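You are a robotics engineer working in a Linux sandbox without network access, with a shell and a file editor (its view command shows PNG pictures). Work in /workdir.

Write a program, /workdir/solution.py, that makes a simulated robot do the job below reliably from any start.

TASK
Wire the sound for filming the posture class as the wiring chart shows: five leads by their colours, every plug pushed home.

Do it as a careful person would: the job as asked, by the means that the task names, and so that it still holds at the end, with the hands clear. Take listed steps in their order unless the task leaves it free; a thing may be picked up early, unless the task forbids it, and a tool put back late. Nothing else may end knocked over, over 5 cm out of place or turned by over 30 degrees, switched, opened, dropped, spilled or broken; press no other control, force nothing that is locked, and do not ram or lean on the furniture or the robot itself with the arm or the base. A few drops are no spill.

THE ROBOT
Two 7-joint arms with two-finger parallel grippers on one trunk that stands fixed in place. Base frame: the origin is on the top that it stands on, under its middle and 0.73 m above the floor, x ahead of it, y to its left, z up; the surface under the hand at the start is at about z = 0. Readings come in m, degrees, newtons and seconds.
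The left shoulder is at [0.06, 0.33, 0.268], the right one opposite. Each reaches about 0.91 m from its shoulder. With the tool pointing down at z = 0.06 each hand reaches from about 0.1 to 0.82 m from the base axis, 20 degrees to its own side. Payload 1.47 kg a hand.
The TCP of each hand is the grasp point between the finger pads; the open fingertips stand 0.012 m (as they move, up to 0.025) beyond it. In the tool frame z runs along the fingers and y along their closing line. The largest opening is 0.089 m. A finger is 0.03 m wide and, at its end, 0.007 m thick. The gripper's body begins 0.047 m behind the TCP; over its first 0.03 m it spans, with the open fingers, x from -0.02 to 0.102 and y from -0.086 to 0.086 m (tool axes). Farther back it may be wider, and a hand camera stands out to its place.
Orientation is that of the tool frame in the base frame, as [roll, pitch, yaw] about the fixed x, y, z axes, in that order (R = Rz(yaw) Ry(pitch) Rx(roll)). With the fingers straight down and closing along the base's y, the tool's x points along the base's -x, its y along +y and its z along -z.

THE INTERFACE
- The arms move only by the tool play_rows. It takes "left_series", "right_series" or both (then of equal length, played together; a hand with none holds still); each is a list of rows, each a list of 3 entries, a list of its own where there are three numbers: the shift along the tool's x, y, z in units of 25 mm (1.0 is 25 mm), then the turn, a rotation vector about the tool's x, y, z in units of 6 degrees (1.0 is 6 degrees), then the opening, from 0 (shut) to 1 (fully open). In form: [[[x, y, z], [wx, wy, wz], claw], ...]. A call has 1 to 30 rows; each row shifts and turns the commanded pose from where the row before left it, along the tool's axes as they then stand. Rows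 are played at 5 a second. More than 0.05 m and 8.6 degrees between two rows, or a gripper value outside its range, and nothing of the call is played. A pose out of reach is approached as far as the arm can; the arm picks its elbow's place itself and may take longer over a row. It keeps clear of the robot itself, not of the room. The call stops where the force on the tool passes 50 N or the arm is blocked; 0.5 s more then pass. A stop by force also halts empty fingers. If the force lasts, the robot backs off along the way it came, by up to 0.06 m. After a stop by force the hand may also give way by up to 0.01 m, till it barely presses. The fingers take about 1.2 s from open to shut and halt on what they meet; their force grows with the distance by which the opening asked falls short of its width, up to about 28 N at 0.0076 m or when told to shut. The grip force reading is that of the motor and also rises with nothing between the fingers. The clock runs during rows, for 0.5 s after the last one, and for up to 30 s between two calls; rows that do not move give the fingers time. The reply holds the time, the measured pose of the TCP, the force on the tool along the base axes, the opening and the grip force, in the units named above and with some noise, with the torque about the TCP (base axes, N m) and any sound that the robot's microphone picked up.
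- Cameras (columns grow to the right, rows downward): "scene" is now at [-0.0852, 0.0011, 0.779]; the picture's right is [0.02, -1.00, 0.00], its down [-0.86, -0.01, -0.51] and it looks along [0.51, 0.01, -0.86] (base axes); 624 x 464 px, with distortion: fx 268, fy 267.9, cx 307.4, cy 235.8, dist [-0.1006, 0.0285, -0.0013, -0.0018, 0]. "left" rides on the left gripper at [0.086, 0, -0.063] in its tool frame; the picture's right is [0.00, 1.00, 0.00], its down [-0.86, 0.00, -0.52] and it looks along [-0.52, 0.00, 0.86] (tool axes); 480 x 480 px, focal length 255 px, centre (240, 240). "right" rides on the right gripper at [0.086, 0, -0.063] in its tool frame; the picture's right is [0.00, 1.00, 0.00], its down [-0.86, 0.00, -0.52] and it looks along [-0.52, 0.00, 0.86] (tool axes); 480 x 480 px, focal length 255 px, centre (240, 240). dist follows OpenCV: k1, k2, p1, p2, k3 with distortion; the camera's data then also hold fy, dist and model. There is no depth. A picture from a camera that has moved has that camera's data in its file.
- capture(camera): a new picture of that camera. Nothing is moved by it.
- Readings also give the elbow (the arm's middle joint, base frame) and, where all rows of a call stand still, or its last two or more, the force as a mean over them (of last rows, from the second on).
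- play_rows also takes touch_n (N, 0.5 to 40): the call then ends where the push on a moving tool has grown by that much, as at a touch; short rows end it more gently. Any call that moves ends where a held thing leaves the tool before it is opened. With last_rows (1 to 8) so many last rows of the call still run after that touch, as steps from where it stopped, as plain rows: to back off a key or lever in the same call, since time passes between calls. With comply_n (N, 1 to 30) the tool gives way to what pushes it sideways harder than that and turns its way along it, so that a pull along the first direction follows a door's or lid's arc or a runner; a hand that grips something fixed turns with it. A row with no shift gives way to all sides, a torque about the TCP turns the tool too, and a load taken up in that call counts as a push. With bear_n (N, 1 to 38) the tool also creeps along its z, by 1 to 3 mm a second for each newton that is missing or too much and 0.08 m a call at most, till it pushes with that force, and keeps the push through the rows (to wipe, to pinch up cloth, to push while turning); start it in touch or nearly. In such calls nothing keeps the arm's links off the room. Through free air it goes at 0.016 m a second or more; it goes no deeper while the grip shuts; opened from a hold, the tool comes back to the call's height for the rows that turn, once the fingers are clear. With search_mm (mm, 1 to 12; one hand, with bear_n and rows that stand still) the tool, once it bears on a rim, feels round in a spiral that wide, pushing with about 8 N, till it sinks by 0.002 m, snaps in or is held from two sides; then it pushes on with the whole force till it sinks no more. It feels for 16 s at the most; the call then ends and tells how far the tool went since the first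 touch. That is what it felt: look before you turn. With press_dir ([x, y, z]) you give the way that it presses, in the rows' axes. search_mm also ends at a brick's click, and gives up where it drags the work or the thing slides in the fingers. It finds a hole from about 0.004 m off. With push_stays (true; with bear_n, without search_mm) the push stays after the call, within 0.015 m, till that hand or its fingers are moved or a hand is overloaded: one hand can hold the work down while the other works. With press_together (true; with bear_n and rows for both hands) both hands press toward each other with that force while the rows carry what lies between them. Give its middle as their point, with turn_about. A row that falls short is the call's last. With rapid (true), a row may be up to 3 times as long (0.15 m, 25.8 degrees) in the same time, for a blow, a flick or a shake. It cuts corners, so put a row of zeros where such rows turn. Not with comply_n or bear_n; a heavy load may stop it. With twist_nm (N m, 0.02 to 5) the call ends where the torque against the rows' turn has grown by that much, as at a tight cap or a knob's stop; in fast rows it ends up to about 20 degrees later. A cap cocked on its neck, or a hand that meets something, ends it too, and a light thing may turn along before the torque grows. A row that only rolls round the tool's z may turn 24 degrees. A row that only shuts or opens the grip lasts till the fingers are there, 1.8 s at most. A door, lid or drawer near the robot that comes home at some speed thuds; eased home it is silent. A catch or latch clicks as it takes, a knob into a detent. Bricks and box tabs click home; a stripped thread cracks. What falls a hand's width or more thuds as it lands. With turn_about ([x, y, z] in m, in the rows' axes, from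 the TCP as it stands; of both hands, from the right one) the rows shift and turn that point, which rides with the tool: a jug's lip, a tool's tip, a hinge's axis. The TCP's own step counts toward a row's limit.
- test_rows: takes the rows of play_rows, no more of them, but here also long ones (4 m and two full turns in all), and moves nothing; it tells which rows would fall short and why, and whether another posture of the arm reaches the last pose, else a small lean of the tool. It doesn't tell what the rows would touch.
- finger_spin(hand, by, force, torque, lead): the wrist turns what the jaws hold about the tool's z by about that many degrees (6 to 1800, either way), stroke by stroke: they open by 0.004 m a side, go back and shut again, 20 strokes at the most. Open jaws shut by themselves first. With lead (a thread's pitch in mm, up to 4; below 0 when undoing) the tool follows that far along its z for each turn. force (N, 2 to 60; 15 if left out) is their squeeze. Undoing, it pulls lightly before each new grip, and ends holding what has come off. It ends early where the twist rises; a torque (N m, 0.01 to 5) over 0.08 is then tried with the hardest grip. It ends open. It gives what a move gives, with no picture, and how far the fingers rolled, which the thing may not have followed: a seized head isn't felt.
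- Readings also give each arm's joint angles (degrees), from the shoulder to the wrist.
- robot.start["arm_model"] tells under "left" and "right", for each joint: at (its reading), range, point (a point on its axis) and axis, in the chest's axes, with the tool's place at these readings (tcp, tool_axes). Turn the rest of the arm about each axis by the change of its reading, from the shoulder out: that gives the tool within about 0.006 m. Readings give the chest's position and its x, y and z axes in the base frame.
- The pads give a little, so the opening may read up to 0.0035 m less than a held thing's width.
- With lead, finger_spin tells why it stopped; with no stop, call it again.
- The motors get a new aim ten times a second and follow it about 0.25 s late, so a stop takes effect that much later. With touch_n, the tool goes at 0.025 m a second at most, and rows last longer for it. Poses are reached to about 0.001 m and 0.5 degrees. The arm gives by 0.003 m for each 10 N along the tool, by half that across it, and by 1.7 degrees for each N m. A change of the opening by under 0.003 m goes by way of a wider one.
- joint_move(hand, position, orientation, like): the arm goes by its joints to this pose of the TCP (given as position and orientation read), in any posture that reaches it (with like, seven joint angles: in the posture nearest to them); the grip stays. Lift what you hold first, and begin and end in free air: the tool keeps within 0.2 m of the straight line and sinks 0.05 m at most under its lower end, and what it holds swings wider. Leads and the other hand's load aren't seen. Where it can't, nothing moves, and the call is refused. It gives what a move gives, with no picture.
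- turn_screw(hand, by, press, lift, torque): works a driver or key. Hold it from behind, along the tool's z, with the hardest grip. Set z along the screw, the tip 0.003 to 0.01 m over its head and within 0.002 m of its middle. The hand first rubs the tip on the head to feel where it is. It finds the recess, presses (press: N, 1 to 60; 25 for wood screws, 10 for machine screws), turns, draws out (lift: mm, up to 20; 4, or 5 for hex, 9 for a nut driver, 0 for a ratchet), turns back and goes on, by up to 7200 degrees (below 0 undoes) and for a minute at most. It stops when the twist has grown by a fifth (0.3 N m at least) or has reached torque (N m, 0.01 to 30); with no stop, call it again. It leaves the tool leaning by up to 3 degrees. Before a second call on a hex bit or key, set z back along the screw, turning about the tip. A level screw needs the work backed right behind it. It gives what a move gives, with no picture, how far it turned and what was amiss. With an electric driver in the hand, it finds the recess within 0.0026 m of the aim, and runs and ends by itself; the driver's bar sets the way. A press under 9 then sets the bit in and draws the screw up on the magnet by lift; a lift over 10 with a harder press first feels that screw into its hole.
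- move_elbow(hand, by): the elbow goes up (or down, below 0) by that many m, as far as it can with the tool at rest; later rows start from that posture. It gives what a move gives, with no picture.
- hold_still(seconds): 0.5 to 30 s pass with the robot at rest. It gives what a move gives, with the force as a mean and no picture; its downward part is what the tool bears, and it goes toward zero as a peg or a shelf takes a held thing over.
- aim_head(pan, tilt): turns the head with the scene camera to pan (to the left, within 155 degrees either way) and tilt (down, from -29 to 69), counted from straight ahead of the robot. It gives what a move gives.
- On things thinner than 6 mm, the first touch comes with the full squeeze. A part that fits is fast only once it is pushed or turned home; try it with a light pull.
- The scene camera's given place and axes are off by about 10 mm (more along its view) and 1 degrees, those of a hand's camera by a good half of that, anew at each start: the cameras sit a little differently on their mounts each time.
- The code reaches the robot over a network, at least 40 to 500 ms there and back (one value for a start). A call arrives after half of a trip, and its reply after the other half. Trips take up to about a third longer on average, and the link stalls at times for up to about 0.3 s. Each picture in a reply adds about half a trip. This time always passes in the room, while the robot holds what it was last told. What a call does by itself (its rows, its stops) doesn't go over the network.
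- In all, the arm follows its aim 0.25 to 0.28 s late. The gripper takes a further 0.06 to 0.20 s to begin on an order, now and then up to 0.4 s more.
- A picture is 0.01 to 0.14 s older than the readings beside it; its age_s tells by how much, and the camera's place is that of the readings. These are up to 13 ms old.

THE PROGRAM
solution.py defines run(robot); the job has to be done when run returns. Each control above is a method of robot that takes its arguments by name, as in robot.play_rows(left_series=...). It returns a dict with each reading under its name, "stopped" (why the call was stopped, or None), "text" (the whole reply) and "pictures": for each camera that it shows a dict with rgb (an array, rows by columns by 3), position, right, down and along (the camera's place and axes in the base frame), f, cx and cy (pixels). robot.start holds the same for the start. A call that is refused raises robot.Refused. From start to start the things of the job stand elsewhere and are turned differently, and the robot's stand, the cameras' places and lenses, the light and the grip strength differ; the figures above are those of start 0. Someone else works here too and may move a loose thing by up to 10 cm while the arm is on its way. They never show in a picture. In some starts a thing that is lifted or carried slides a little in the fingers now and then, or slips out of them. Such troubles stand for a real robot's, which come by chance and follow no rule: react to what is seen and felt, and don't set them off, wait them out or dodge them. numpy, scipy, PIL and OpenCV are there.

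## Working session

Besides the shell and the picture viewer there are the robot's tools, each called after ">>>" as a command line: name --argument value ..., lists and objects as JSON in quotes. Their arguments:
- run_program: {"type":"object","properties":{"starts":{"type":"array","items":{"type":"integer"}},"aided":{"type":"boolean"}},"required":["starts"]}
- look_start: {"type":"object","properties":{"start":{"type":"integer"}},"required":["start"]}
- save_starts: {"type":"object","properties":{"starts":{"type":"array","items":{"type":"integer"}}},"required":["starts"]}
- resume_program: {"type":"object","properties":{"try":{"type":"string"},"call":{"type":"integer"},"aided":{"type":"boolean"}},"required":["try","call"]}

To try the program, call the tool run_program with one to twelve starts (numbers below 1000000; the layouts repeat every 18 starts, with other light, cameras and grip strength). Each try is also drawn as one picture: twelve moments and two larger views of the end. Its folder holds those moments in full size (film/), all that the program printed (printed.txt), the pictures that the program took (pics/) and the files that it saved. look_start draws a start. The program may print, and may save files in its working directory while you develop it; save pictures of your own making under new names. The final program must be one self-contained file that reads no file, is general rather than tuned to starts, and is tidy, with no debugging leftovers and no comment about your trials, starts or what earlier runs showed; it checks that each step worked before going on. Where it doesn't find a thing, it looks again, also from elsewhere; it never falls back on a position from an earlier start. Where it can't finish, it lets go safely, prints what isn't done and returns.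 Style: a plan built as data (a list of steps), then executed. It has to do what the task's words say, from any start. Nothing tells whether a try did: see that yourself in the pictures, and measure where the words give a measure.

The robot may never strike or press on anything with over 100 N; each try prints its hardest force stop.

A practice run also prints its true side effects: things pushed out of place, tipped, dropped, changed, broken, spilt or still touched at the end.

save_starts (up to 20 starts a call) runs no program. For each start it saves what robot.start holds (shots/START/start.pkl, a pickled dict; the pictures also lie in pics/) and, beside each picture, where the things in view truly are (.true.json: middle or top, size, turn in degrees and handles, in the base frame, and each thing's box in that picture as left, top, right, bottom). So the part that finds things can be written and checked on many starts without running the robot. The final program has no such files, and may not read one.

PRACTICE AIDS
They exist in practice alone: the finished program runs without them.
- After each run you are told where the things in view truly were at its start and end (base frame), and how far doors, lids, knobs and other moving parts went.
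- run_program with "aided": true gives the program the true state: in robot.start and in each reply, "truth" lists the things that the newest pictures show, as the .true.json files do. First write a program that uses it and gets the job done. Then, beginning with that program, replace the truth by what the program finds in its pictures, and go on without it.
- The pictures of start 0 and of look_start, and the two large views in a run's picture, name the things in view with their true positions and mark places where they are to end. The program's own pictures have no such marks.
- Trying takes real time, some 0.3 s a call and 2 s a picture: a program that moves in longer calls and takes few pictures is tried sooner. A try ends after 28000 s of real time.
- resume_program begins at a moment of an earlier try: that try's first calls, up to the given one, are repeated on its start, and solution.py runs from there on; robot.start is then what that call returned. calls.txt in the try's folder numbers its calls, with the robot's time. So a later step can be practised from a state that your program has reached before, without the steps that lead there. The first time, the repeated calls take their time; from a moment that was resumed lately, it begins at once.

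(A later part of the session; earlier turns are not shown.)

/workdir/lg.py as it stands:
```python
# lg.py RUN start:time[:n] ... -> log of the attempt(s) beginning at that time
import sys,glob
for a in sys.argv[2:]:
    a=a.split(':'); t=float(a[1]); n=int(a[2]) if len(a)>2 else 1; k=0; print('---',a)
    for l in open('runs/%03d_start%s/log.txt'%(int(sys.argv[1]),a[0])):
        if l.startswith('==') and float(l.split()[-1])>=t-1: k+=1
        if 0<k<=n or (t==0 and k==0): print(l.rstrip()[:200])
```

>>> resume_program --try "023_start11" --call 513 --aided true

```text
start 11: the program ran to its end; ended at 857 s after 22 calls; force stops 0; side effects: none; picture: runs/029_start11/film.png
truly, at the start (base frame, m): red lead middle [0.228, 0.021, 0.003]; red plug middle [0.21, 0.322, 0.007], turned -168.0 degrees; red plug middle [0.236, -0.28, 0.008], turned -179.0 degrees; yellow lead middle [0.14, -0.026, 0.003]; yellow plug middle [0.134, 0.213, 0.006], turned 4.0 degrees; yellow plug middle [0.148, -0.265, 0.006], turned -175.0 degrees; green lead middle [0.309, -0.057, 0.003]; green plug middle [0.294, 0.167, 0.006], turned 7.0 degrees; green plug middle [0.322, -0.28, 0.006], turned 180.0 degrees; blue lead middle [0.124, -0.034, 0.006]; blue plug middle [-0.009, 0.101, 0.006], turned 76.0 degrees; blue plug middle [0.157, -0.237, 0.006], turned -177.0 degrees; purple lead middle [0.267, 0.041, 0.003]; purple plug middle [0.263, 0.308, 0.007], turned -180.0 degrees; purple plug middle [0.273, -0.226, 0.007], turned 2.0 degrees; video camera middle [0.402, -0.188, 0.058], turned -94.0 degrees
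truly, at the end (base frame, m): red lead middle [0.227, 0.02, 0.003]; red plug middle [0.21, 0.32, 0.008], turned 130.0 degrees; red plug middle [0.236, -0.28, 0.008], turned 178.0 degrees; yellow lead middle [0.414, 0.121, 0.1]; yellow plug middle [0.366, 0.254, 0.05], turned -148.0 degrees; yellow plug middle [0.372, 0.073, 0.06], turned -98.0 degrees; green lead middle [0.346, 0.001, 0.047]; green plug middle [0.355, 0.166, 0.044], turned 3.0 degrees; blue lead middle [0.41, -0.121, 0.153]; blue plug middle [0.372, -0.079, 0.06], turned 77.0 degrees; purple lead middle [0.267, 0.041, 0.003]; purple plug middle [0.261, 0.308, 0.008], turned 160.0 degrees; purple plug middle [0.272, -0.226, 0.008], turned 167.0 degrees; music player middle [0.381, 0.164, 0.054], turned -94.0 degrees; sound mixer middle [0.403, -0.003, 0.03], turned -90.0 degrees; clip microphone receiver middle [0.392, 0.256, 0.057], turned -87.0 degrees
truly, parts that move: room door lever turns from 0 (shut) to 40 (open) degrees: -0 at the start, -0 to -0 on the way, -0 at the end
corner [-17.3   0.8   5.6]
start [0.  0.  2.6] F=[-2.4, 0.3, 12.7] gap=0.0118   TRUE [-0.7  0.6  3.7] tilt 1 [('sound mixer', [0.403, -0.003, 0.03], -90.0, 0)]
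down [-3.3 -0.4 -2.7] F=[1.1, -0.7, -0.4] gap=0.0208   TRUE [-0.7  0.6  3.7] tilt 1 [('sound mixer', [0.403, -0.003, 0.03], -90.0, 0)]
raked [24.   0.2 -2.8] F=[0.5, 0.1, 0.4] gap=0.0208   TRUE [-0.7  0.6  3.7] tilt 1 [('sound mixer', [0.403, -0.003, 0.03], -90.0, 0)]
regrip [ 5.6 -0.3 10.8] F=[0.0, 0.4, -0.1] gap=0.0208   TRUE [-0.7  0.6  3.7] tilt 1 [('sound mixer', [0.403, -0.003, 0.03], -90.0, 0)]
pressed True [ 6.1 -0.4  6.6] F=[-0.1, 1.0, 11.5] gap=0.0116   TRUE [-0.7  0.6 -0.3] tilt 0 [('sound mixer', [0.403, -0.003, 0.03], -90.0, 0)]
out [-87.7  -1.  108.2] F=[0.5, -0.9, 0.4] gap=0.0208   TRUE [-0.7  0.6 -0.3] tilt 0 []
```

```bash
cd /workdir && ls runs | tail -3 && tail -5 solution.py | cut -c1-150
```

```text
027_start6
028_start6
029_start11
        start,end=(shifted(home,ahead*d-UP*.0025) for d in (a,b))
        arm.slide(shifted(start,UP*.01),step=.005,touch_n=4); arm.slide(start,step=.002,touch_n=3); show('down')
        arm.slide(at_level(end,arm.pose[0][2]),step=.002,touch_n=8); show('raked')
        if afresh(): break
    cell.back_out(arm,lead); show('out')
```

>>> resume_program --try "023_start10" --call 894 --aided true

```text
start 10: the program ran to its end; ended at 1474 s after 22 calls; force stops 0; side effects: none; picture: runs/030_start10/film.png
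truly, at the start (base frame, m): red lead middle [0.321, -0.073, 0.003]; red plug middle [0.286, 0.226, 0.007], turned 9.0 degrees; red plug middle [0.369, -0.37, 0.007], turned -172.0 degrees; yellow lead middle [0.17, 0.067, 0.003]; yellow plug middle [0.205, 0.298, 0.006], turned 19.0 degrees; yellow plug middle [0.049, -0.12, 0.006], turned -54.0 degrees; green lead middle [0.349, -0.003, 0.003]; green plug middle [0.333, 0.219, 0.006], turned -10.0 degrees; green plug middle [0.359, -0.224, 0.006], turned 171.0 degrees; blue lead middle [0.208, -0.068, 0.003]; blue plug middle [0.261, 0.139, 0.006], turned 165.0 degrees; blue plug middle [0.157, -0.276, 0.006], turned -12.0 degrees; purple lead middle [0.356, 0.065, 0.004]; purple plug middle [0.386, 0.326, 0.007], turned -4.0 degrees; purple plug middle [0.312, -0.196, 0.007], turned 178.0 degrees; video camera middle [0.446, -0.235, 0.058], turned -90.0 degrees
truly, at the end (base frame, m): red lead middle [0.45, 0.108, 0.099]; red plug middle [0.48, 0.301, 0.046], turned 31.0 degrees; red plug middle [0.42, -0.021, 0.052], turned 81.0 degrees; yellow lead middle [0.443, 0.093, 0.098]; yellow plug middle [0.421, 0.21, 0.05], turned 52.0 degrees; yellow plug middle [0.424, 0.017, 0.06], turned 156.0 degrees; green lead middle [0.425, -0.032, 0.073]; green plug middle [0.433, 0.102, 0.044], turned 7.0 degrees; green plug middle [0.417, -0.059, 0.06], turned 103.0 degrees; blue lead middle [0.453, -0.145, 0.134]; blue plug middle [0.41, -0.134, 0.06], turned 124.0 degrees; blue plug middle [0.415, -0.235, 0.042], turned 64.0 degrees; purple lead middle [0.453, -0.22, 0.117]; purple plug middle [0.413, -0.096, 0.052], turned 103.0 degrees; purple plug middle [0.437, -0.351, 0.074], turned 73.0 degrees; barrel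 roller middle [0.27, -0.635, 0.026], turned -180.0 degrees
truly, parts that move: room door lever turns from 0 (shut) to 40 (open) degrees: -0 at the start, -0 to -0 on the way, -0 at the end
corner [-17.    0.1   5.3]
start [0.  0.  2.3] F=[-0.2, -1.6, 12.6] gap=0.0149   TRUE [0.  0.4 2.8] tilt 1 [('sound mixer', [0.447, -0.061, 0.03], -95.0, 0)]
down [-3.3  0.8 -2.8] F=[-1.1, 0.0, 0.1] gap=0.0235   TRUE [0.  0.4 3.8] tilt 1 [('sound mixer', [0.447, -0.061, 0.03], -95.0, 0)]
raked [26.7 -1.5 -2.4] F=[-0.6, -0.9, 0.6] gap=0.0235   TRUE [ 0.  -0.6  3.8] tilt 1 [('sound mixer', [0.448, -0.061, 0.03], -95.0, 0)]
regrip [ 3.7  0.5 10.1] F=[-0.2, -0.1, 0.0] gap=0.0235   TRUE [ 0.  -0.6  3.8] tilt 1 [('sound mixer', [0.448, -0.061, 0.03], -95.0, 0)]
pressed True [ 4.  -0.4  6.6] F=[1.6, 0.1, 9.5] gap=0.0147   TRUE [ 0.  -0.6 -0.2] tilt 0 [('sound mixer', [0.448, -0.061, 0.03], -95.0, 0)]
out [-148.2    0.7  179.4] F=[-0.3, 0.6, -0.5] gap=0.0235   TRUE [ 0.  -0.6 -0.2] tilt 0 []
```

>>> resume_program --try "023_start9" --call 867 --aided true

```text
start 9: the program ran to its end; ended at 1478 s after 22 calls; force stops 3, the hardest at 52 N; side effects: none; picture: runs/031_start9/film.png
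truly, at the start (base frame, m): red lead middle [0.213, -0.086, 0.003]; red plug middle [0.237, 0.216, 0.007], turned -4.0 degrees; red plug middle [0.188, -0.386, 0.007], turned 174.0 degrees; yellow lead middle [0.171, 0.095, 0.003]; yellow plug middle [0.217, 0.33, 0.006], turned 7.0 degrees; yellow plug middle [0.124, -0.139, 0.006], turned -2.0 degrees; green lead middle [0.302, -0.142, 0.005]; green plug middle [0.25, 0.059, 0.006], turned 26.0 degrees; green plug middle [0.306, -0.362, 0.006], turned -173.0 degrees; blue lead middle [0.178, -0.065, 0.003]; blue plug middle [0.193, 0.148, 0.006], turned 174.0 degrees; blue plug middle [0.165, -0.279, 0.006], turned -1.0 degrees; purple lead middle [0.286, 0.0, 0.003]; purple plug middle [0.276, 0.265, 0.007], turned -178.0 degrees; purple plug middle [0.27, -0.262, 0.008], turned -26.0 degrees; music player middle [0.409, 0.097, 0.054], turned -93.0 degrees
truly, at the end (base frame, m): red lead middle [0.214, -0.086, 0.003]; red plug middle [0.236, 0.216, 0.007], turned -2.0 degrees; red plug middle [0.188, -0.386, 0.007], turned 174.0 degrees; yellow lead middle [0.416, 0.093, 0.158]; yellow plug middle [0.365, 0.016, 0.06], turned 101.0 degrees; green lead middle [0.388, -0.018, 0.079]; green plug middle [0.382, 0.099, 0.044], turned 51.0 degrees; green plug middle [0.365, -0.06, 0.06], turned 90.0 degrees; blue lead middle [0.409, -0.17, 0.154]; blue plug middle [0.365, -0.136, 0.06], turned -5.0 degrees; blue plug middle [0.374, -0.221, 0.042], turned -149.0 degrees; purple lead middle [0.381, -0.178, 0.105]; purple plug middle [0.365, -0.098, 0.052], turned -114.0 degrees; purple plug middle [0.423, -0.342, 0.074], turned -5.0 degrees; sound mixer middle [0.396, -0.06, 0.03], turned -90.0 degrees; video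 camera middle [0.405, -0.22, 0.058], turned -88.0 degrees
corner [-15.9   4.4   2.5]
start [ 0.   0.  -0.5] F=[1.4, -5.4, 1.0] gap=0.0149   TRUE [-0.6 -0.3  1.9] tilt 1 [('sound mixer', [0.396, -0.06, 0.03], -90.0, 0)]
down [-1.2  0.9 -1. ] F=[-1.0, -0.8, 1.9] gap=0.0239   TRUE [-0.6 -0.3  1.9] tilt 1 [('sound mixer', [0.396, -0.06, 0.03], -90.0, 0)]
raked [24.2 -7.6 -2.6] F=[-2.2, -0.5, 1.4] gap=0.0231   TRUE [-0.6 -0.3  1.9] tilt 1 [('sound mixer', [0.396, -0.06, 0.03], -90.0, 0)]
regrip [ 4.3 -1.6 10.5] F=[-1.4, 0.3, -0.8] gap=0.0235   TRUE [-0.6 -0.3  1.9] tilt 1 [('sound mixer', [0.396, -0.06, 0.03], -90.0, 0)]
pressed True [ 4.  -1.4  8. ] F=[-1.2, -2.1, 9.9] gap=0.0153   TRUE [-0.6 -0.3 -0.1] tilt 1 [('sound mixer', [0.396, -0.06, 0.03], -90.0, 0)]
out [-79.9  23.1 108.7] F=[0.1, 0.8, -0.1] gap=0.0237   TRUE [-0.6 -0.3 -0.1] tilt 0 [('sound mixer', [0.396, -0.06, 0.03], -90.0, 0)]
```

```bash
cd /workdir; grep -n -i -E "limit|force on" runs/031_start9/calls.txt | cut -c1-220 | head; echo; grep -n -i -E "limit|force on" runs/023_start9/calls.txt | cut -c1-220 | head; sed -n 860,872p runs/023_start9/calls.txt | cut -c1-160; head -3 runs/031_start9/calls.txt | cut -c1-160; wc -l runs/031_start9/calls.txt
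```

```text
860 1438.4 s play_rows
861 1440.1 s play_rows
862 1441.7 s play_rows
863 1443.4 s play_rows
864 1445.1 s play_rows
865 1446.8 s play_rows
866 1447.8 s play_rows
867 1448.0 s capture
868 1450.4 s play_rows
869 1452.1 s play_rows
870 1453.4 s play_rows
871 1455.0 s play_rows
872 1456.7 s play_rows
1 2.0 s joint_move
2 2.9 s play_rows
3 3.1 s capture
889 runs/031_start9/calls.txt
```

```bash
cd /workdir; grep -E "^==|^move|^then|^lay|SETBACK|DONE|overlay|close" runs/023_start7/log.txt | cut -c1-150 | head -90
```

```text
overlay [('red', 'purple', 14)]
== green MUSIC OUT t 63.3
move [0.339 0.086 0.006] 90 left G(137,180,0,0)C None 5.2 [ 49. 10. 4. 124. -1. 46. -28.]
lay [0.198 0.092 0.006] 115
== green MUSIC OUT t 101.5
move [0.324 0.088 0.006] 50 left G(6,0,50,0) None 2.2 [ 77. 8. -8. 134. -43. 73. 146.]
close 0.97 0.005 [-4. -4. -0.] TRUE [ 1.2 -1.7 4. ] tilt 96
then G(22,0,50,0) 30 11.1 9
close 0.95 0.014 [-0. -0. -0.] TRUE [ 1.2 -1.4 4. ] tilt 96
DONE MUSIC OUT True TRUE [-2.8 0.6 -0.4] tilt 3
== green MUSIC t 251.4
move [ 0.342 -0.276 0.006] -80 left G(97,0,0,0)C None 6.2 [ 59. 27. 3. 99. -2. 53. -25.]
lay [ 0.255 -0.246 0.006] -105
== green MUSIC t 294.9
move [ 0.299 -0.228 0.006] -70 left G(77,0,0,0)C None 6.2 [ 68. 19. -3. 112. 1. 49. -16.]
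lay [ 0.223 -0.166 0.006] -95
== green MUSIC t 336.8
move [ 0.224 -0.165 0.006] -90 left G(22,0,50,0) 0 12.8 [ 83. 4. -13. 141. 127. 21. -142.]
close 0.91 0.009 [ 3. 1. -0.] TRUE [-1. -1.7 0. ] tilt 90
then G(22,-6,50,0) -15 15.1 10
close 0.97 0.008 [ 0. -0. -0.] TRUE [-1.3 -1.4 0. ] tilt 90
DONE MUSIC True TRUE [-1.3 0.6 -0.3] tilt 0
== blue CAM IN t 451.4
move [ 0.182 -0.329 0.006] -110 right G(22,0,50,0) -30 16.6 [ 125. -69. -79. 153. -46. 120. -148.]
close 0.95 0.006 [ 0. 1. -0.] TRUE [-0.5 0.5 0. ] tilt 90
then G(22,0,50,0) -30 16.4 2
close 0.98 0.007 [-0. -0. -0.] TRUE [-0.3 0.6 0. ] tilt 90
DONE CAM IN True TRUE [-0.4 -0.9 0.8] tilt 1
== blue CAM t 531.8
move [0.273 0.055 0.006] 120 left G(22,0,50,0) -15 9.7 [ 8. 55. 65. 93. -32. 113. -154.]
close 0.88 0.016 [-3. -2. -0.] TRUE [ 1.2 -0.8 0. ] tilt 90
then G(22,0,50,0) -15 9.6 4
close 0.93 0.011 [-0. -0. -0.] TRUE [ 1.3 -0.4 0. ] tilt 90
DONE CAM True TRUE [-2.1 1.5 0.2] tilt 1
== yellow CLIP OUT t 667.8
move [0.305 0.313 0.006] 70 left G(22,0,50,0) 45 13.9 [ 52. -17. -3. 162. -45. 72. 149.]
close 0.92 0.009 [-5. 1. 0.] TRUE [ 1.2 -1.6 -0. ] tilt 90
then G(22,-6,50,0) 45 14.0 2
close 0.96 0.011 [ 0. 0. -0.] TRUE [ 1. -1.6 0. ] tilt 90
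DONE CLIP OUT True TRUE [-2.4 -1.1 -0.3] tilt 2
== yellow CLIP t 757.6
move [ 0.2 -0.143 0.006] -100 right G(22,6,50,0) -15 13.5 [ -6. 60. 86. 124. -43. 116. -151.]
close 0.97 0.006 [-0. -1. -0.] TRUE [-0.3 0.3 0. ] tilt 90
then G(22,0,50,0) -15 11.6 3
close 0.96 0.007 [-0. 0. 0.] TRUE [0. 0.1 0. ] tilt 90
DONE CLIP True TRUE [ 0.2 0.8 -0.1] tilt 1
== purple SPKR IN t 870.8
move [ 0.323 -0.358 0.008] -80 right G(22,0,50,0) 45 13.5 [ -2. -18. 39. 161. -38. 63. 140.]
close 0.92 0.006 [-2. -1. -0.] TRUE [-0.7 1. 0.5] tilt 90
then G(22,-6,50,0) 45 14.0 11
close 0.95 0.005 [-0. 0. -0.] TRUE [-0.3 1. 0.5] tilt 90
DONE SPKR IN True TRUE [-0.2 1.1 0.5] tilt 1
== purple SPKR t 970.4
move [0.369 0.011 0.008] 90 right G(14,180,25,10) None 8.1 [ 87. 17. -32. 117. -14. 64. 155.]
close 0.82 0.035 [ 2. 0. -0.] TRUE [0. 0.8 0.5] tilt 90
SETBACK plug the purple lead into SPKR no hand can get at the purple plug
== purple SPKR t 997.7
move [0.368 0.012 0.008] 90 left G(14,180,0,10) None 6.0 [ 77. 2. -28. 136. -11. 36. -31.]
close 0.89 0.023 [ 5. 3. -0.] TRUE [-0.9 -2.3 0.5] tilt 90
then G(14,180,25,10) None 24.7 91
close 0.86 0.02 [-0. 0. -0.] TRUE [-0.8 -2.4 0.5] tilt 90
SETBACK plug the purple lead into SPKR the hand met something over the purple plug
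== red MIC OUT t 1033.9
move [0.347 0.273 0.008] 100 right G(6,0,0,0) None 1.2 [ 61. 45. 4. 70. -3. 65. -34.]
close 0.73 0.063 [ 3. -1. -0.] TRUE [-0.4 -0.5 0.5] tilt 90
then G(14,0,0,-10) None 4.2 12
close 0.75 0.059 [-1. -1. -0.] TRUE [0.3 0.4 0.5] tilt 90
lay [0.312 0.229 0.008] 98
== red MIC OUT t 1082.7
move [0.298 0.244 0.008] 130 right G(22,-6,50,0) 30 11.9 [ 24. 32. 33. 109. 53. 39. -115.]
close 0.9 0.02 [ 2. 0. -0.] TRUE [-0.2 0. 0.5] tilt 90
then G(22,0,50,0) 30 10.1 2
close 0.91 0.028 [-0. -0. -0.] TRUE [-0.3 0.4 0.5] tilt 90
DONE MIC OUT True TRUE [ 0.3 1.9 -0.2] tilt 1
== red MIC t 1157.7
move [ 0.305 -0.238 0.008] -110 left G(22,0,50,0) 0 8.6 [ 35. 24. 23. 117. 76. 32. -121.]
close 0.95 0.004 [ 3. -1. -0.] TRUE [-1.3 -0.3 0.5] tilt 90
then G(22,0,50,0) 0 9.4 5
close 0.95 0.005 [ 1. 0. -0.] TRUE [-1.8 -0.4 0.5] tilt 90
DONE MIC True TRUE [-0.9 0.8 -0.5] tilt 0
overlay [('green', 'yellow', 18), ('blue', 'purple', 5), ('yellow', 'red', 7), ('purple', 'green', 10), ('red', 'yellow', 23), ('red', 'green', 36), (
== purple SPKR t 1257.3
move [0.38 0.058 0.008] 70 right G(33,180,25,18) None 17.1 [ 14. 36. 56. 102. -45. 89. -160.]
close 0.65 0.069 [-2. -5. -0.] TRUE [-0.9 1.1 0.5] tilt 90
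then G(116,0,0,0)C None 8.3 105
lay [0.286 0.037 0.008] 119
== purple SPKR t 1301.5
move [0.36 0.06 0.008] 80 left G(6,0,50,0) None 10.8 [ 80. 29. -22. 106. -22. 86. 146.]
close 0.69 0.024 [-2. -5. -0.] TRUE [ 1.3 -1.2 0.5] tilt 87
then G(78,0,30,0)C None 12.8 16
```

```bash
cd /workdir && python3 pv.py 23 4 440 7:63.5:2 7:251.6:1 7:871:2 7:970.6:2 7:1257.5:1 7:985:1 7:1015:1 7:1349.5:1 7:1375:1
```

```text
(no output)
```

View /workdir/v/a.png

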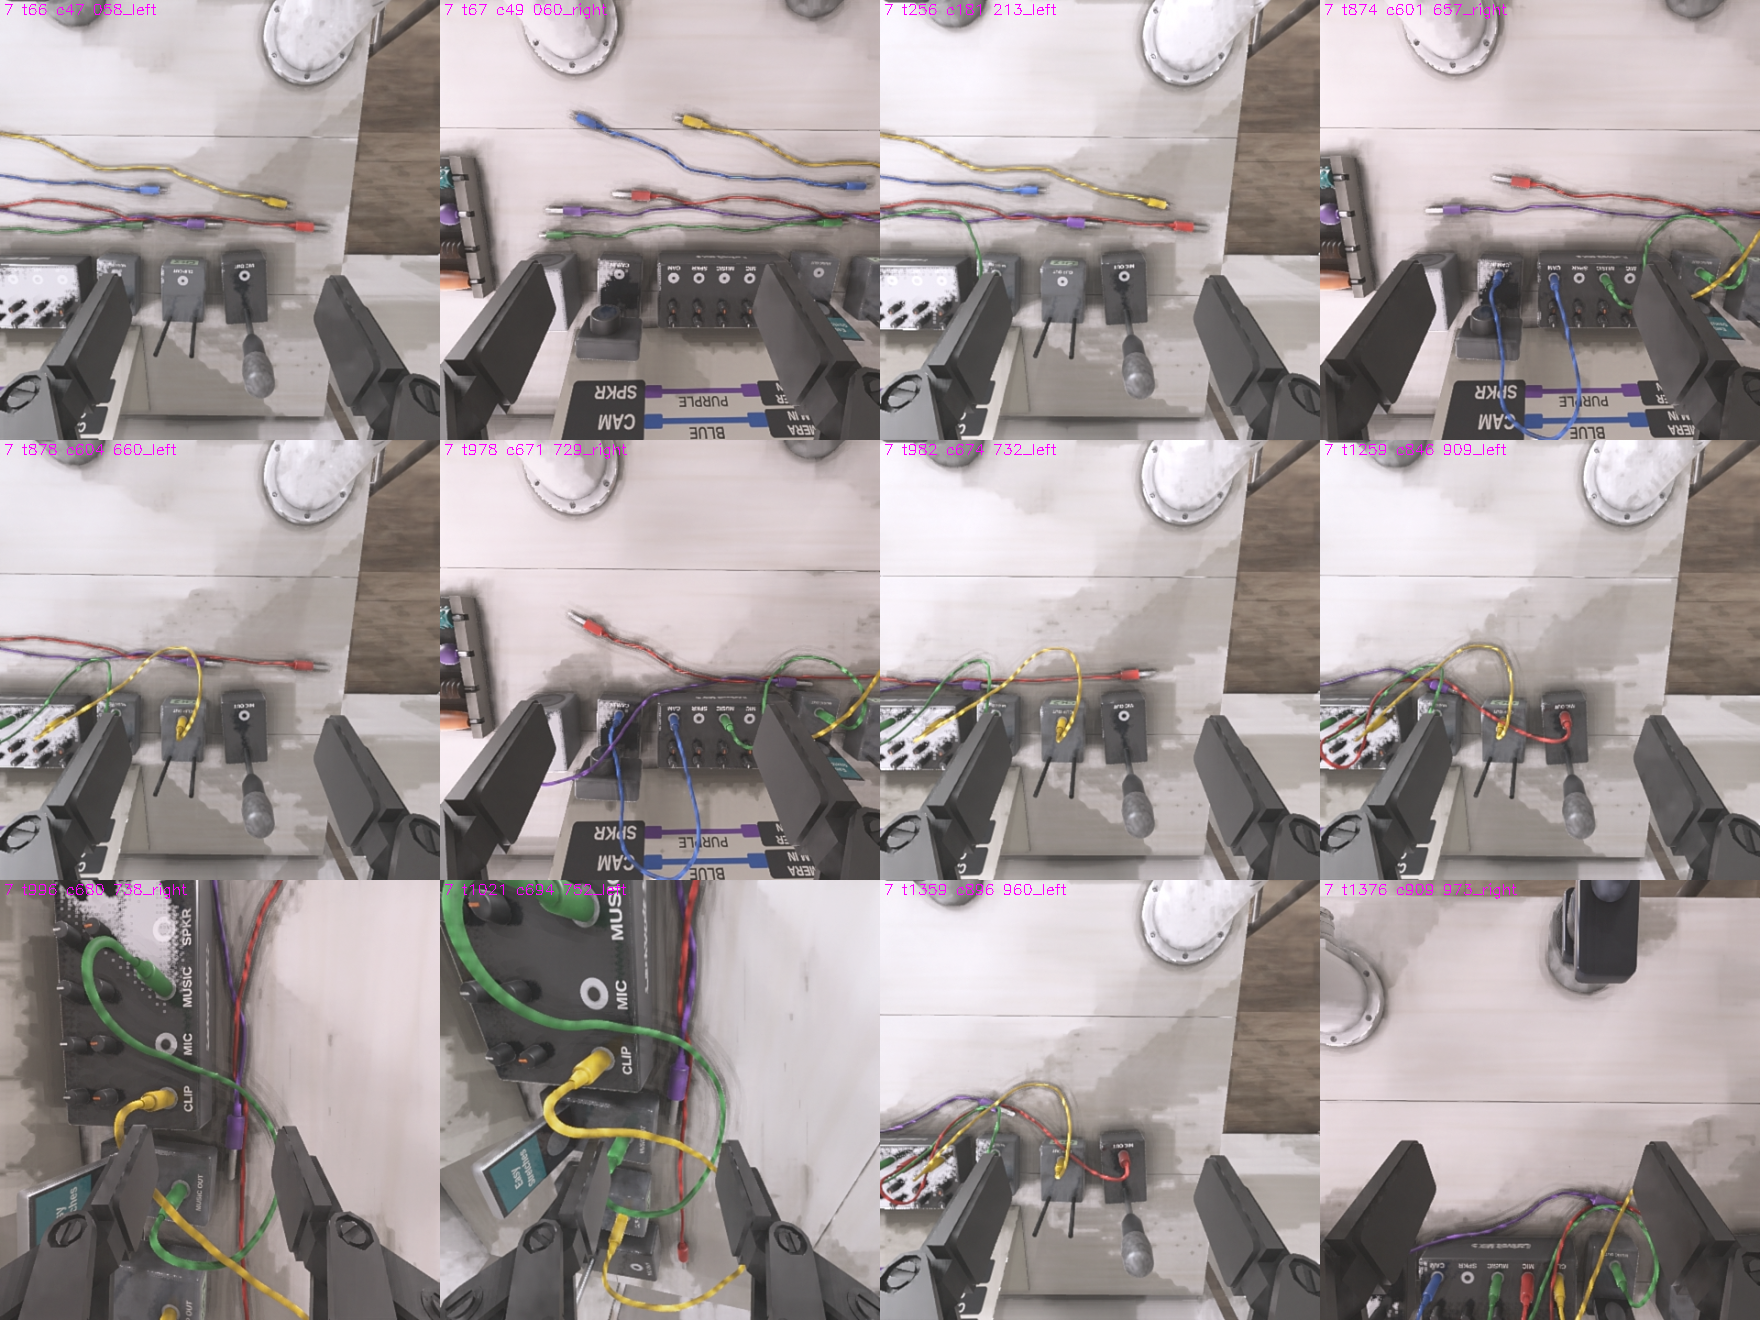

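```bash
cd /workdir && python3 lg.py 23 4:0:6 | grep -vE "tap|push|cover|try" | cut -c1-170 | sed -n 1,60p; python3 lg.py 23 11:295:2 14:561:2 16:391:2 16:850:2 16:1423:1 6:1358:3| grep -vE "tap|push|cover|try" | cut -c1-170; cat t22.py off.py | cut -c1-240
```

```text
--- ['4', '0', '6']
stand (0.33, 0.25, 0.34)
MOVED barrel roller t 28.4 total [-162. -131. 0.] 0.0
merits [0.9 0.93 0.92 0.87 0.9 0.94 0.95 0.92 0.93 0.91]
survey {}
MOVED barrel roller t 60.8 total [0. 0. 0.] 0.0
overlay [('green', 'blue', 4)]
== blue CAM IN t 62.7
move [ 0.289 -0.315 0.006] -90 right G(22,0,50,0) -30 16.3 [ 136. -82. -80. 144. -64. 138. -163.]
close 0.96 0.006 [ 2. 2. -0.] TRUE [-1.5 -0.2 0. ] tilt 90
then G(22,0,50,0) -30 16.5 4
close 0.96 0.006 [-0. -0. -0.] TRUE [-1.4 0.2 0. ] tilt 90
shut 0.012 [ 0.9 -1.5 -0.6] TRUE [0.6 0.2 0. ] tilt 90
before -30 [ 73. -30. -8. 161. -50. 65. -55.] F=[0.0, 0.0, 0.1] gap=0.012
hover slid -1.6 side -2.1 ring [ 2.2 -1.7 0. ] TRUE [-0.1 0.1 -1.2] tilt 1 F=[0.7, -1.0, 0.2] gap=0.0117
DONE CAM IN True TRUE [-0.9 1.8 0.4] tilt 1
== blue CAM t 137.4
move [0.274 0.103 0.006] 100 right G(14,0,0,0) None 0.9 [ 61. 9. 2. 126. -0. 45. -37.]
close 0.84 0.027 [ 1. -5. -0.] TRUE [-1. 1.2 0. ] tilt 90
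then G(14,0,0,0) None 0.9 3
close 0.83 0.027 [-1. 0. -0.] TRUE [-0.4 0.8 0. ] tilt 90
shut 0.0118 [0.6 0.6 0.6] TRUE [0.6 0.8 0. ] tilt 89
lay [0.212 0.09 0.006] 125
== blue CAM t 180.6
move [0.21 0.092 0.006] 130 left G(22,-6,50,0) 0 10.5 [ -1. 45. 67. 112. -24. 102. -151.]
MOVED barrel roller t 195.0 total [-162. -131. 0.] 0.0
close 0.9 0.025 [ 2. -2. -0.] TRUE [1.2 0.2 0. ] tilt 90
then G(22,-6,50,0) 0 10.6 2
close 0.93 0.022 [-0. 0. -0.] TRUE [ 1.2 -0.1 0. ] tilt 90
shut 0.0117 [0.1 2.1 0.5] TRUE [2.2 0.9 0. ] tilt 90
refused joint_move it found no way there; nothing moved [ 8. 4. 74. 133. -57. 55. -61.] [array([ -2., 40., 71., 109., -20., 108., -153.]), array([ -62., -20., -3., 125., 
split helped
before 0 [ 9. 3. 72. 133. -56. 55. -61.] F=[1.0, 0.6, 0.1] gap=0.0117
hover slid -0.2 side 2.5 ring [-0.9 0.1 0. ] TRUE [-0.4 0.7 0.3] tilt 0 F=[-0.7, -0.1, 0.6] gap=0.0117
DONE CAM True TRUE [ 0.4 0.7 -0.1] tilt 1
== green MUSIC OUT t 290.0
MOVED barrel roller t 298.1 total [0. 0. 0.] 0.0
move [0.314 0.243 0.006] 90 right G(22,-6,50,0) 15 15.0 [ -15. 76. 78. 122. -118. 29. 44.]
SETBACK plug the green lead into MUSIC OUT the right arm has no clear way
== green MUSIC OUT t 307.7
move [0.314 0.242 0.006] 90 right G(22,-6,50,0) 15 15.0 [ -15. 76. 78. 122. -118. 29. 44.]
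SETBACK plug the green lead into MUSIC OUT the right arm has no clear way
== green MUSIC t 320.3
move [ 0.293 -0.23 0.006] -90 left G(22,6,50,0) 15 14.7 [ -17. 73. 78. 126. -121. 28. 50.]
MOVED barrel roller t 332.5 total [-162. -131. 0.] 0.0
SETBACK plug the green lead into MUSIC the left arm has no clear way
--- ['11', '295', '2']
== green MUSIC t 295.3
move [ 0.312 -0.216 0.006] -90 left G(22,0,50,0) 15 13.2 [ -21. 79. 79. 126. -110. 27. 29.]
MOVED barrel roller t 317.6 total [-162. -131. 0.] 0.0
close 0.93 0.004 [-0. -2. -0.] TRUE [-0.5 0.3 0. ] tilt 90
then G(22,12,50,0) 15 17.5 23
close 0.98 0.005 [ 1. 0. -0.] TRUE [-0.8 0.1 0. ] tilt 90
SETBACK plug the green lead into MUSIC the hand met something over the green plug
== green MUSIC t 333.6
move [ 0.311 -0.217 0.006] -90 left G(22,0,50,0) 15 13.2 [ -21. 79. 79. 126. -110. 27. 29.]
SETBACK plug the green lead into MUSIC the left arm has no clear way
--- ['14', '561', '2']
== blue CAM IN t 561.4
move [ 0.289 -0.389 0.006] -100 left G(22,0,50,0) -45 17.3 [ 63. 40. 7. 92. 79. 20. -103.]
close 0.94 0.008 [ 1. 1. -0.] TRUE [-0.1 -0.6 0. ] tilt 90
then G(22,0,50,0) -45 18.5 34
close 0.98 0.008 [ 0. 0. -0.] TRUE [-0.1 -0.9 0. ] tilt 90
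shut 0.0121 [ 0.1 -1.3 -0.6] TRUE [-0.1 -0.9 0. ] tilt 90
SETBACK plug the blue lead into CAM IN the left arm has no clear way
lay [ 0.331 -0.382 0.006] -95
== blue CAM IN t 608.8
move [ 0.33 -0.382 0.006] -100 left G(22,0,50,0) -30 12.4 [ 55. 42. 13. 90. 71. 21. -100.]
close 0.97 0.008 [ 0. 0. -0.] TRUE [ 0.5 -0.3 0. ] tilt 90
then G(22,0,50,0) -30 14.8 5
close 0.98 0.006 [-0. -0. -0.] TRUE [ 0.6 -0.1 0. ] tilt 90
SETBACK plug the blue lead into CAM IN the hand met something over the blue plug
--- ['16', '391', '2']
== green MUSIC t 391.4
move [ 0.258 -0.273 0.006] -130 left G(22,0,50,0) 0 7.8 [ 57. 31. -0. 104. 68. 53. -121.]
close 0.94 0.008 [ 1. 1. -0.] TRUE [-0. -0.2 1. ] tilt 85
then G(22,0,50,0) 0 7.9 3
close 0.96 0.008 [ 0. 0. -0.] TRUE [-0.4 -0.4 1. ] tilt 85
SETBACK plug the green lead into MUSIC the hand met something over the green plug
== green MUSIC t 422.0
move [ 0.256 -0.268 0.006] -130 left G(22,0,50,0) 0 7.7 [ 54. 30. 3. 105. 66. 52. -121.]
close 0.89 0.005 [-2. 1. -0.] TRUE [-0.2 0. 1. ] tilt 85
then G(22,0,50,0) 0 9.9 13
close 0.95 0.005 [ 0. -0. -0.] TRUE [-0.5 0.3 1. ] tilt 85
SETBACK plug the green lead into MUSIC the hand met something over the green plug
--- ['16', '850', '2']
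== yellow CLIP t 850.0
move [ 0.351 -0.123 0.006] 180 left G(14,180,50,0) None 2.9 [ 97. 20. -28. 124. -67. 41. 125.]
close 0.69 0.067 [-13. 1. -0.] TRUE [-6.5 4.2 15. ] tilt 41
SETBACK plug the yellow lead into CLIP no hand can get at the yellow plug
== yellow CLIP t 882.5
move [ 0.35 -0.123 0.006] 180 left G(14,180,50,0) None 2.9 [ 97. 20. -28. 124. -66. 41. 125.]
close 0.71 0.066 [-20. 6. -0.] TRUE [ 1.2 0.1 15. ] tilt 41
SETBACK plug the yellow lead into CLIP no hand can get at the yellow plug
--- ['16', '1423', '1']
== red MIC OUT t 1423.3
move [0.28 0.248 0.008] 80 right G(22,6,50,0) 45 18.0 [ 83. 19. -15. 122. 121. 19. -130.]
close 0.89 0.007 [-1. -1. -0.] TRUE [-0.7 -0.4 0.5] tilt 90
then G(22,0,50,0) 45 16.5 8
close 0.95 0.004 [-0. 0. -0.] TRUE [-0.7 -0.6 0.5] tilt 90
shut 0.0145 [ 0.2 0.6 -0.2] TRUE [ 0.3 -0.6 0.5] tilt 90
SETBACK plug the red lead into MIC OUT the right arm has no clear way
lay [0.299 0.256 0.008] 85
--- ['6', '1358', '3']
== red MIC t 1358.0
move [0.161 0.135 0.008] 130 right G(22,180,0,0) None 2.2 [ 80. 8. -4. 128. 1. 45. 125.]
close 0.98 0.008 [-1. -1. -0.] TRUE [ 1.8 -0.3 0.5] tilt 81
then G(22,180,0,0) None 2.5 9
close 0.98 0.005 [ 0. 0. -0.] TRUE [ 1.9 -0.8 0.5] tilt 81
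shut 0.0144 [ 0.7 -0.3 0.5] TRUE [ 1.9 -0.8 0.5] tilt 81
lay [0.169 0.135 0.008] 155
SETBACK plug the red lead into MIC the red plug could not be taken so that it fits MIC
== red MIC t 1412.6
move [0.165 0.139 0.008] 130 right G(22,180,0,0) None 2.3 [ 77. 8. -2. 127. 0. 45. 125.]
close 0.98 0.005 [-1. -1. -0.] TRUE [ 2.6 -0.1 0.5] tilt 81
then G(22,180,0,0) None 2.4 4
close 0.98 0.005 [ 1. 0. -0.] TRUE [ 2.1 -0.1 0.5] tilt 81
shut 0.0149 [-0. 0.5 -0.3] TRUE [ 1.1 -1.1 0.5] tilt 81
lay [0.169 0.135 0.008] 155
== red MIC t 1471.2
move [0.166 0.136 0.008] 130 right G(22,180,0,0) None 2.2 [ 75. 8. -0. 127. 0. 45. 125.]
close 0.98 0.006 [-1. -0. -0.] TRUE [ 2.2 -0.8 0.5] tilt 81
then G(22,180,0,0) None 2.3 4
close 0.98 0.006 [ 0. -0. -0.] TRUE [ 2. -0.7 0.5] tilt 81
shut 0.015 [-0.2 0. -0.3] TRUE [ 1. -1.7 0.5] tilt 81
lay [0.169 0.135 0.008] 156
from replay import *
for a in sys.argv[2:]:
    s,t,c=a.split(':'); cell=cell_at(int(sys.argv[1]),int(s),float(t)); lead=L[c]
    P=cell.loose_plugs(lead,cell.views)[:2-len(cell.anchors(lead))]
    for p in P:
        labs=[l for l in m.CHART[lead] if not cell.sockets[l].lead]
        lab=min(labs,key=lambda l:abs(cell.sockets[l].place[1]-p.shoulder[1])); so=cell.sockets[lab]
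        t0=time.time()
        try: mv=cell.plan_move(p,so,cell.views); r=(mv.arm.name,mv.grasp,mv.approach,round(mv.cost,1))
        except m.Setback as e: r=e; mv=None
        print(a,lab,p.shoulder.round(3),round(m.azimuth_of(p.direction)),r,'cable pts',len(list(m.cable_behind(cell.views,p))),'%.1fs'%(time.time()-t0))
        if mv and mv.approach is None:
            t0=time.time(); R=cell.resting_places(p,so); print('    rest',[(x.shoulder[:2].round(3).tolist(),round(m.azimuth_of(x.direction))) for x in R[:3]],len(R),'%.1fs'%(time.time()-t0))
import pickle,numpy as np,types,time,cv2
from vu import save,tile
np.set_printoptions(precision=4,suppress=True,linewidth=170)
def module(*parts):
    m=types.ModuleType('m'); import sys; sys.modules['m']=m
    exec(compile(''.join(open('/workdir/src/%s.py'%p).read() for p in parts),'sol','exec'),m.__dict__); return m
class FakeRobot:
    class Refused(Exception): pass
    def __init__(s,start): s.start=start
def survey(m,path):
    start,out,truth=pickle.load(open(path,'rb'))
    cell=m.Cell(FakeRobot(start)); views=[]
    for h in m.HANDS: views.append(m.View(start['pictures'][h],cell.arms[h]))
    for h,r in out:
        cell.reading=r; views.append(m.View(r['pictures'][h],cell.arms[h]))
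    return cell,views,truth
```

```bash
cd /workdir && for r in 024 025 026 027 028; do for d in runs/${r}_*; do echo "--- $d"; cat $d/printed.txt | cut -c1-230 | head -14; done; done; cat t24.py | cut -c1-220; grep -c "^survey" runs/023_*/log.txt; python3 lg.py 23 16:0:0 6:0:0 | cut -c1-200
```

```text
--- runs/024_start6
Traceback (most recent call last):
  File "solution.py", line 1723, in run
    Lf.go(camera_pose((0.3,0.42,0.16),-62,60)); Lf.look(); print(things(cell,'purple','receiver'))
    ~~~~~^^^^^^^^^^^^^^^^^^^^^^^^^^^^^^^^^^^^^
  File "solution.py", line 448, in go
    self.travel(q[np.argsort(costs + norm(q - self.joints) / 150)][:30:4])
    ~~~~~~~~~~~^^^^^^^^^^^^^^^^^^^^^^^^^^^^^^^^^^^^^^^^^^^^^^^^^^^^^^^^^^^
  File "solution.py", line 444, in travel
    raise Setback(f"the {self.name} arm has no clear way")
<run_path>.Setback: the left arm has no clear way
--- runs/025_start6
F=[-0.3, -2.7, -4.5] gap=0.0698  
[('purple lead', [0.326, 0.048, 0.005], None, None), ('purple plug', [0.383, 0.309, 0.008], -11.0, 90), ('purple plug', [0.273, -0.213, 0.008], 138.0, 90), ('clip microphone receiver', [0.393, 0.202, 0.068], -90.0, 2)]
F=[-0.3, -3.4, -4.3] gap=0.0698  
[('purple lead', [0.327, 0.048, 0.009], None, None), ('purple plug', [0.383, 0.307, 0.008], -27.0, 88), ('purple plug', [0.273, -0.213, 0.008], 9.0, 90), ('clip microphone receiver', [0.393, 0.201, 0.08], -90.0, 2)]
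F=[-1.2, -5.3, -4.8] gap=0.0698  
[('purple lead', [0.328, 0.049, 0.012], None, None), ('purple plug', [0.383, 0.305, 0.008], -69.0, 81), ('purple plug', [0.274, -0.21, 0.008], 3.0, 90), ('clip microphone receiver', [0.394, 0.201, 0.091], -90.0, 2)]
F=[-1.3, -3.3, -5.4] gap=0.0698  
[('purple lead', [0.33, 0.051, 0.016], None, None), ('purple plug', [0.383, 0.301, 0.008], -89.0, 81), ('purple plug', [0.274, -0.206, 0.008], 138.0, 90), ('clip microphone receiver', [0.393, 0.201, 0.103], -90.0, 2)]
F=[-1.2, -4.6, -5.7] gap=0.0698  
[('purple lead', [0.332, 0.054, 0.02], None, None), ('purple plug', [0.382, 0.297, 0.011], -110.0, 75), ('purple plug', [0.274, -0.201, 0.008], 35.0, 90), ('clip microphone receiver', [0.393, 0.201, 0.115], -90.0, 2)]
F=[-0.7, -5.2, -6.5] gap=0.0698  
[('purple lead', [0.333, 0.057, 0.024], None, None), ('purple plug', [0.381, 0.294, 0.014], -102.0, 70), ('purple plug', [0.275, -0.195, 0.008], 142.0, 90), ('clip microphone receiver', [0.393, 0.201, 0.126], -90.0, 2)]
--- runs/026_start6
pressed [0. 0. 0.] F=[-0.7, -1.2, 0.8] gap=0.0698   [([0.327, 0.049, 0.003], None), ([0.392, 0.203, 0.058], 1)] [0.385, 0.309, 0.008]
drag [ 5. -0. -0.] F=[-4.8, -5.3, 2.5] gap=0.0698   [([0.328, 0.049, 0.003], None), ([0.397, 0.203, 0.058], 1)] [0.386, 0.31, 0.008]
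drag [11.  0. -0.] F=[-6.9, -7.0, 2.8] gap=0.0698   [([0.331, 0.051, 0.003], None), ([0.404, 0.203, 0.058], 1)] [0.385, 0.312, 0.008]
drag [19.  0. -0.] F=[-6.9, -4.8, 3.8] gap=0.0698   [([0.335, 0.052, 0.003], None), ([0.412, 0.203, 0.058], 1)] [0.385, 0.312, 0.008]
lifted [22. -3. 24.] F=[-2.4, -2.7, -6.4] gap=0.0698   [([0.335, 0.051, 0.009], None), ([0.415, 0.2, 0.082], 1)] [0.384, 0.308, 0.008]
pressed [ 1.  4. -1.] F=[-2.4, -3.2, 18.9] gap=0.0698   [([0.33, 0.053, 0.003], None), ([0.393, 0.206, 0.058], 1)] [0.387, 0.312, 0.008]
drag [ 3.  4. -4.] F=[-9.4, -3.5, 14.5] gap=0.0698   [([0.33, 0.053, 0.003], None), ([0.394, 0.207, 0.058], 1)] [0.388, 0.311, 0.008]
drag [10.  4. -5.] F=[-8.0, -2.1, 12.4] gap=0.0698   [([0.332, 0.053, 0.003], None), ([0.401, 0.207, 0.058], 1)] [0.389, 0.313, 0.008]
drag [18.  3. -7.] F=[-10.5, -3.5, 13.6] gap=0.0698   [([0.334, 0.053, 0.003], None), ([0.408, 0.206, 0.058], 1)] [0.389, 0.313, 0.008]
lifted [24. -2. 20.] F=[-2.1, -2.9, -4.8] gap=0.0698   [([0.335, 0.051, 0.01], None), ([0.413, 0.201, 0.084], 1)] [0.389, 0.307, 0.008]
--- runs/027_start6
G(14,0,25,0)
held [ 0.273 -0.206  0.05 ] F=[-0.5, 1.2, -0.3] gap=0.0149   F=[-0.9, -2.2, -4.0] gap=0.0699   [([0.326, 0.048, 0.012], None), ([0.392, 0.202, 0.077], 3)] [0.384, 0.306, 0.008]
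calls so far: see calls.txt 112.4
front [ 0.223 -0.19   0.052] F=[0.9, 2.4, -0.1] gap=0.0149   F=[0.1, -1.7, -4.4] gap=0.0699   [([0.315, 0.051, 0.014], None), ([0.392, 0.201, 0.076], 3)] [0.384, 0.306, 0.008]
pull [ 0.222 -0.194  0.052] F=[2.7, 6.4, -2.1] gap=0.0149   F=[-1.0, -4.0, -4.5] gap=0.0699   [([0.314, 0.05, 0.014], None), ([0.392, 0.2, 0.076], 3)] [0.383, 0.305, 0.008]
pull [ 0.221 -0.198  0.053] F=[4.9, 8.8, -1.5] gap=0.0149   F=[-1.7, -8.5, -5.5] gap=0.0699   [([0.313, 0.048, 0.014], None), ([0.392, 0.199, 0.076], 3)] [0.383, 0.303, 0.008]
pull [ 0.22  -0.202  0.053] F=[5.2, 13.5, -2.8] gap=0.0152   F=[-4.5, -12.9, -6.2] gap=0.0699   [([0.312, 0.046, 0.014], None), ([0.391, 0.197, 0.076], 3)] [0.383, 0.3, 0.008]
pull [ 0.219 -0.207  0.054] F=[6.1, 15.2, -2.9] gap=0.0152   F=[-4.4, -13.8, -6.1] gap=0.0699   [([0.312, 0.045, 0.014], None), ([0.391, 0.196, 0.076], 3)] [0.383, 0.3, 0.008]
pull [ 0.218 -0.21   0.054] F=[6.7, 19.0, -2.4] gap=0.0152   F=[-5.9, -18.7, -6.9] gap=0.0699   [([0.31, 0.044, 0.013], None), ([0.39, 0.196, 0.076], 4)] [0.385, 0.297, 0.008]
pull [ 0.21  -0.226  0.051] F=[0.4, 0.7, -0.3] gap=0.0002   F=[-0.5, -1.6, -4.6] gap=0.0699   [([0.314, 0.049, 0.008], None), ([0.391, 0.201, 0.076], 4)] [0.387, 0.302, 0.008]
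pull [ 0.209 -0.232  0.051] F=[0.9, -0.7, -0.2] gap=0.0002   F=[-0.3, -1.7, -4.2] gap=0.0699   [([0.314, 0.049, 0.008], None), ([0.391, 0.201, 0.076], 4)] [0.387, 0.302, 0.008]
pull [ 0.207 -0.238  0.051] F=[0.7, -0.4, -0.2] gap=0.0002   F=[-0.4, -2.3, -3.6] gap=0.0699   [([0.314, 0.049, 0.008], None), ([0.391, 0.201, 0.076], 4)] [0.387, 0.302, 0.008]
pull [ 0.205 -0.243  0.05 ] F=[0.2, 0.5, -1.1] gap=0.0002   F=[-0.6, -2.0, -4.1] gap=0.0699   [([0.314, 0.049, 0.008], None), ([0.391, 0.201, 0.076], 4)] [0.387, 0.302, 0.008]
pull [ 0.204 -0.249  0.051] F=[-0.1, 0.2, 0.2] gap=0.0002   F=[-0.2, -1.9, -5.1] gap=0.0699   [([0.314, 0.049, 0.008], None), ([0.391, 0.201, 0.076], 4)] [0.387, 0.302, 0.008]
--- runs/028_start6
up [ 0.221 -0.131  0.07 ] F=[-0.6, 0.2, 0.0] gap=0.0149   [([0.296, 0.079, 0.044], None)] [[0.351, 0.275, 0.023]]
[1, 0, 0] -35 [ 0.17 -0.57 -0.81]
tug True [ 0.203 -0.203  0.064] F=[1.3, 3.9, -0.8] gap=0.0149   [([0.271, 0.044, 0.068], None)] [[0.348, 0.267, 0.015]]
tug True [ 0.201 -0.214  0.064] F=[0.2, 4.4, -0.5] gap=0.0149   [([0.268, 0.035, 0.063], None)] [[0.343, 0.26, 0.013]]
[1, 0, 0] -60 [ 0.17 -0.85 -0.49]
tug True [ 0.2   -0.214  0.063] F=[0.2, -0.8, -0.4] gap=0.0149   [([0.254, 0.03, 0.012], None)] [[0.339, 0.256, 0.008]]
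tug False [ 0.178 -0.299  0.053] F=[0.1, -0.6, -0.3] gap=0.0149   [([0.239, -0.051, 0.011], None)] [[0.321, 0.192, 0.008]]
from replay import *
class Stop(Exception): pass
for s in map(int,sys.argv[1:]):
    cell=cell_at(18,s,0); t0=[float(l.split()[-1]) for l in open(f'runs/018_start{s}/log.txt') if l.startswith('==')][0]
    P=pictures(18,s); V=[view(cell,f) for (c,tt),f in P if abs(load(f)['position'][2]-.38)<.01 and abs(load(f)['position'][0]-.25)<.02][:2]
    cell.looks=lambda st:V
    def lg(*a): print('  ',*a); raise Stop
    m.log=lg
    try: cell.free_trapped_leads(); print(s,'none',[len(cell.loose_plugs(l,V)) for l in m.LEADS])
    except Stop: print(s,'above')
    except m.Setback as e: print(s,e)
    m.log=lambda *a:None
runs/023_start1/log.txt:1
runs/023_start10/log.txt:5
runs/023_start11/log.txt:1
runs/023_start12/log.txt:2
runs/023_start14/log.txt:4
runs/023_start16/log.txt:8
runs/023_start4/log.txt:2
runs/023_start5/log.txt:3
runs/023_start6/log.txt:4
runs/023_start7/log.txt:2
runs/023_start8/log.txt:5
runs/023_start9/log.txt:3
--- ['16', '0', '0']
stand (0.33, 0.25, 0.34)
merits [0.9 0.91 0.93 0.91 0.9 0.93 0.94 0.93 0.95 0.92]
survey {}
set back CAM IN 0.021343471582593945 left [ 66. 34. 1. 89. -25. 52. -94.] [ 0.34 0.03 -0.94]
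gripped F=[-1.7, 1.6, 0.6] gap=0.0706
MOVED video camera t 99.5 total [1. 3. 8.] 1.0
MOVED video camera t 102.2 total [23. 1. 13.] 1.0
MOVED video camera t 105.2 total [22. 1. 1.] 1.0
stand (0.33, 0.25, 0.34)
merits [0.9 0.92 0.94 0.9 0.94 0.92 0.95 0.92 0.95 0.91]
survey {'CLIP': array([ 0., 0., -0.]), 'CAM': array([ 0., -0., -0.]), 'SPKR': array([ 0., -0., -0.]), 'MIC': array([ 0., 0., -0.]), 'CLIP OUT': array([-0., 0., 0.]), 'MUSIC OUT': array([-0., 0., 0.]),
overlay [('purple', 'blue', 34), ('red', 'blue', 11), ('red', 'purple', 8)]
--- ['6', '0', '0']
stand (0.33, 0.25, 0.34)
MOVED barrel roller t 40.7 total [162. 131. 0.] 0.0
merits [0.9 0.87 0.93 0.86 0.85 0.96 0.96 0.93 0.96 0.97]
survey {}
set back CLIP OUT 0.042 right [ 67. 26. 1. 103. -27. 47. -94.] [ 0.34 -0. -0.94]
gripped F=[-1.5, -2.1, 0.9] gap=0.07
MOVED clip microphone receiver t 85.2 total [ 2. 0. 11.] 0.0
MOVED clip microphone receiver t 87.7 total [43. 0. 10.] -1.0
MOVED clip microphone receiver t 91.0 total [43. 1. 1.] 0.0
stand (0.38, 0.04, 0.31)
stand (0.38, 0.04, 0.31)
MOVED sound mixer t 107.4 total [8. 4. 0.] -4.0
MOVED music player t 109.3 total [20. -6. 0.] -14.0
stand (0.33, 0.25, 0.34)
MOVED barrel roller t 118.3 total [0. 0. 0.] 0.0
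stand (0.38, 0.04, 0.31)
stand (0.38, 0.04, 0.31)
merits [0.87 0.84 0.9 0.89 0.86 0.95 0.96 0.93 0.93 0.97]
survey {'MIC': array([11., 7., 0.]), 'CLIP': array([14., 7., -0.]), 'MUSIC': array([7., 7., 0.]), 'MUSIC OUT': array([22., -1., -0.]), 'CAM': array([ 1., 7., -0.]), 'SPKR': array([ 4., 7., -0.]), 'CLI
overlay []
```

```bash
cd /workdir && python3 pv.py 23 3 480 6:55:2 16:56:2 16:850.2:1 16:872:1
```

```text
(no output)
```

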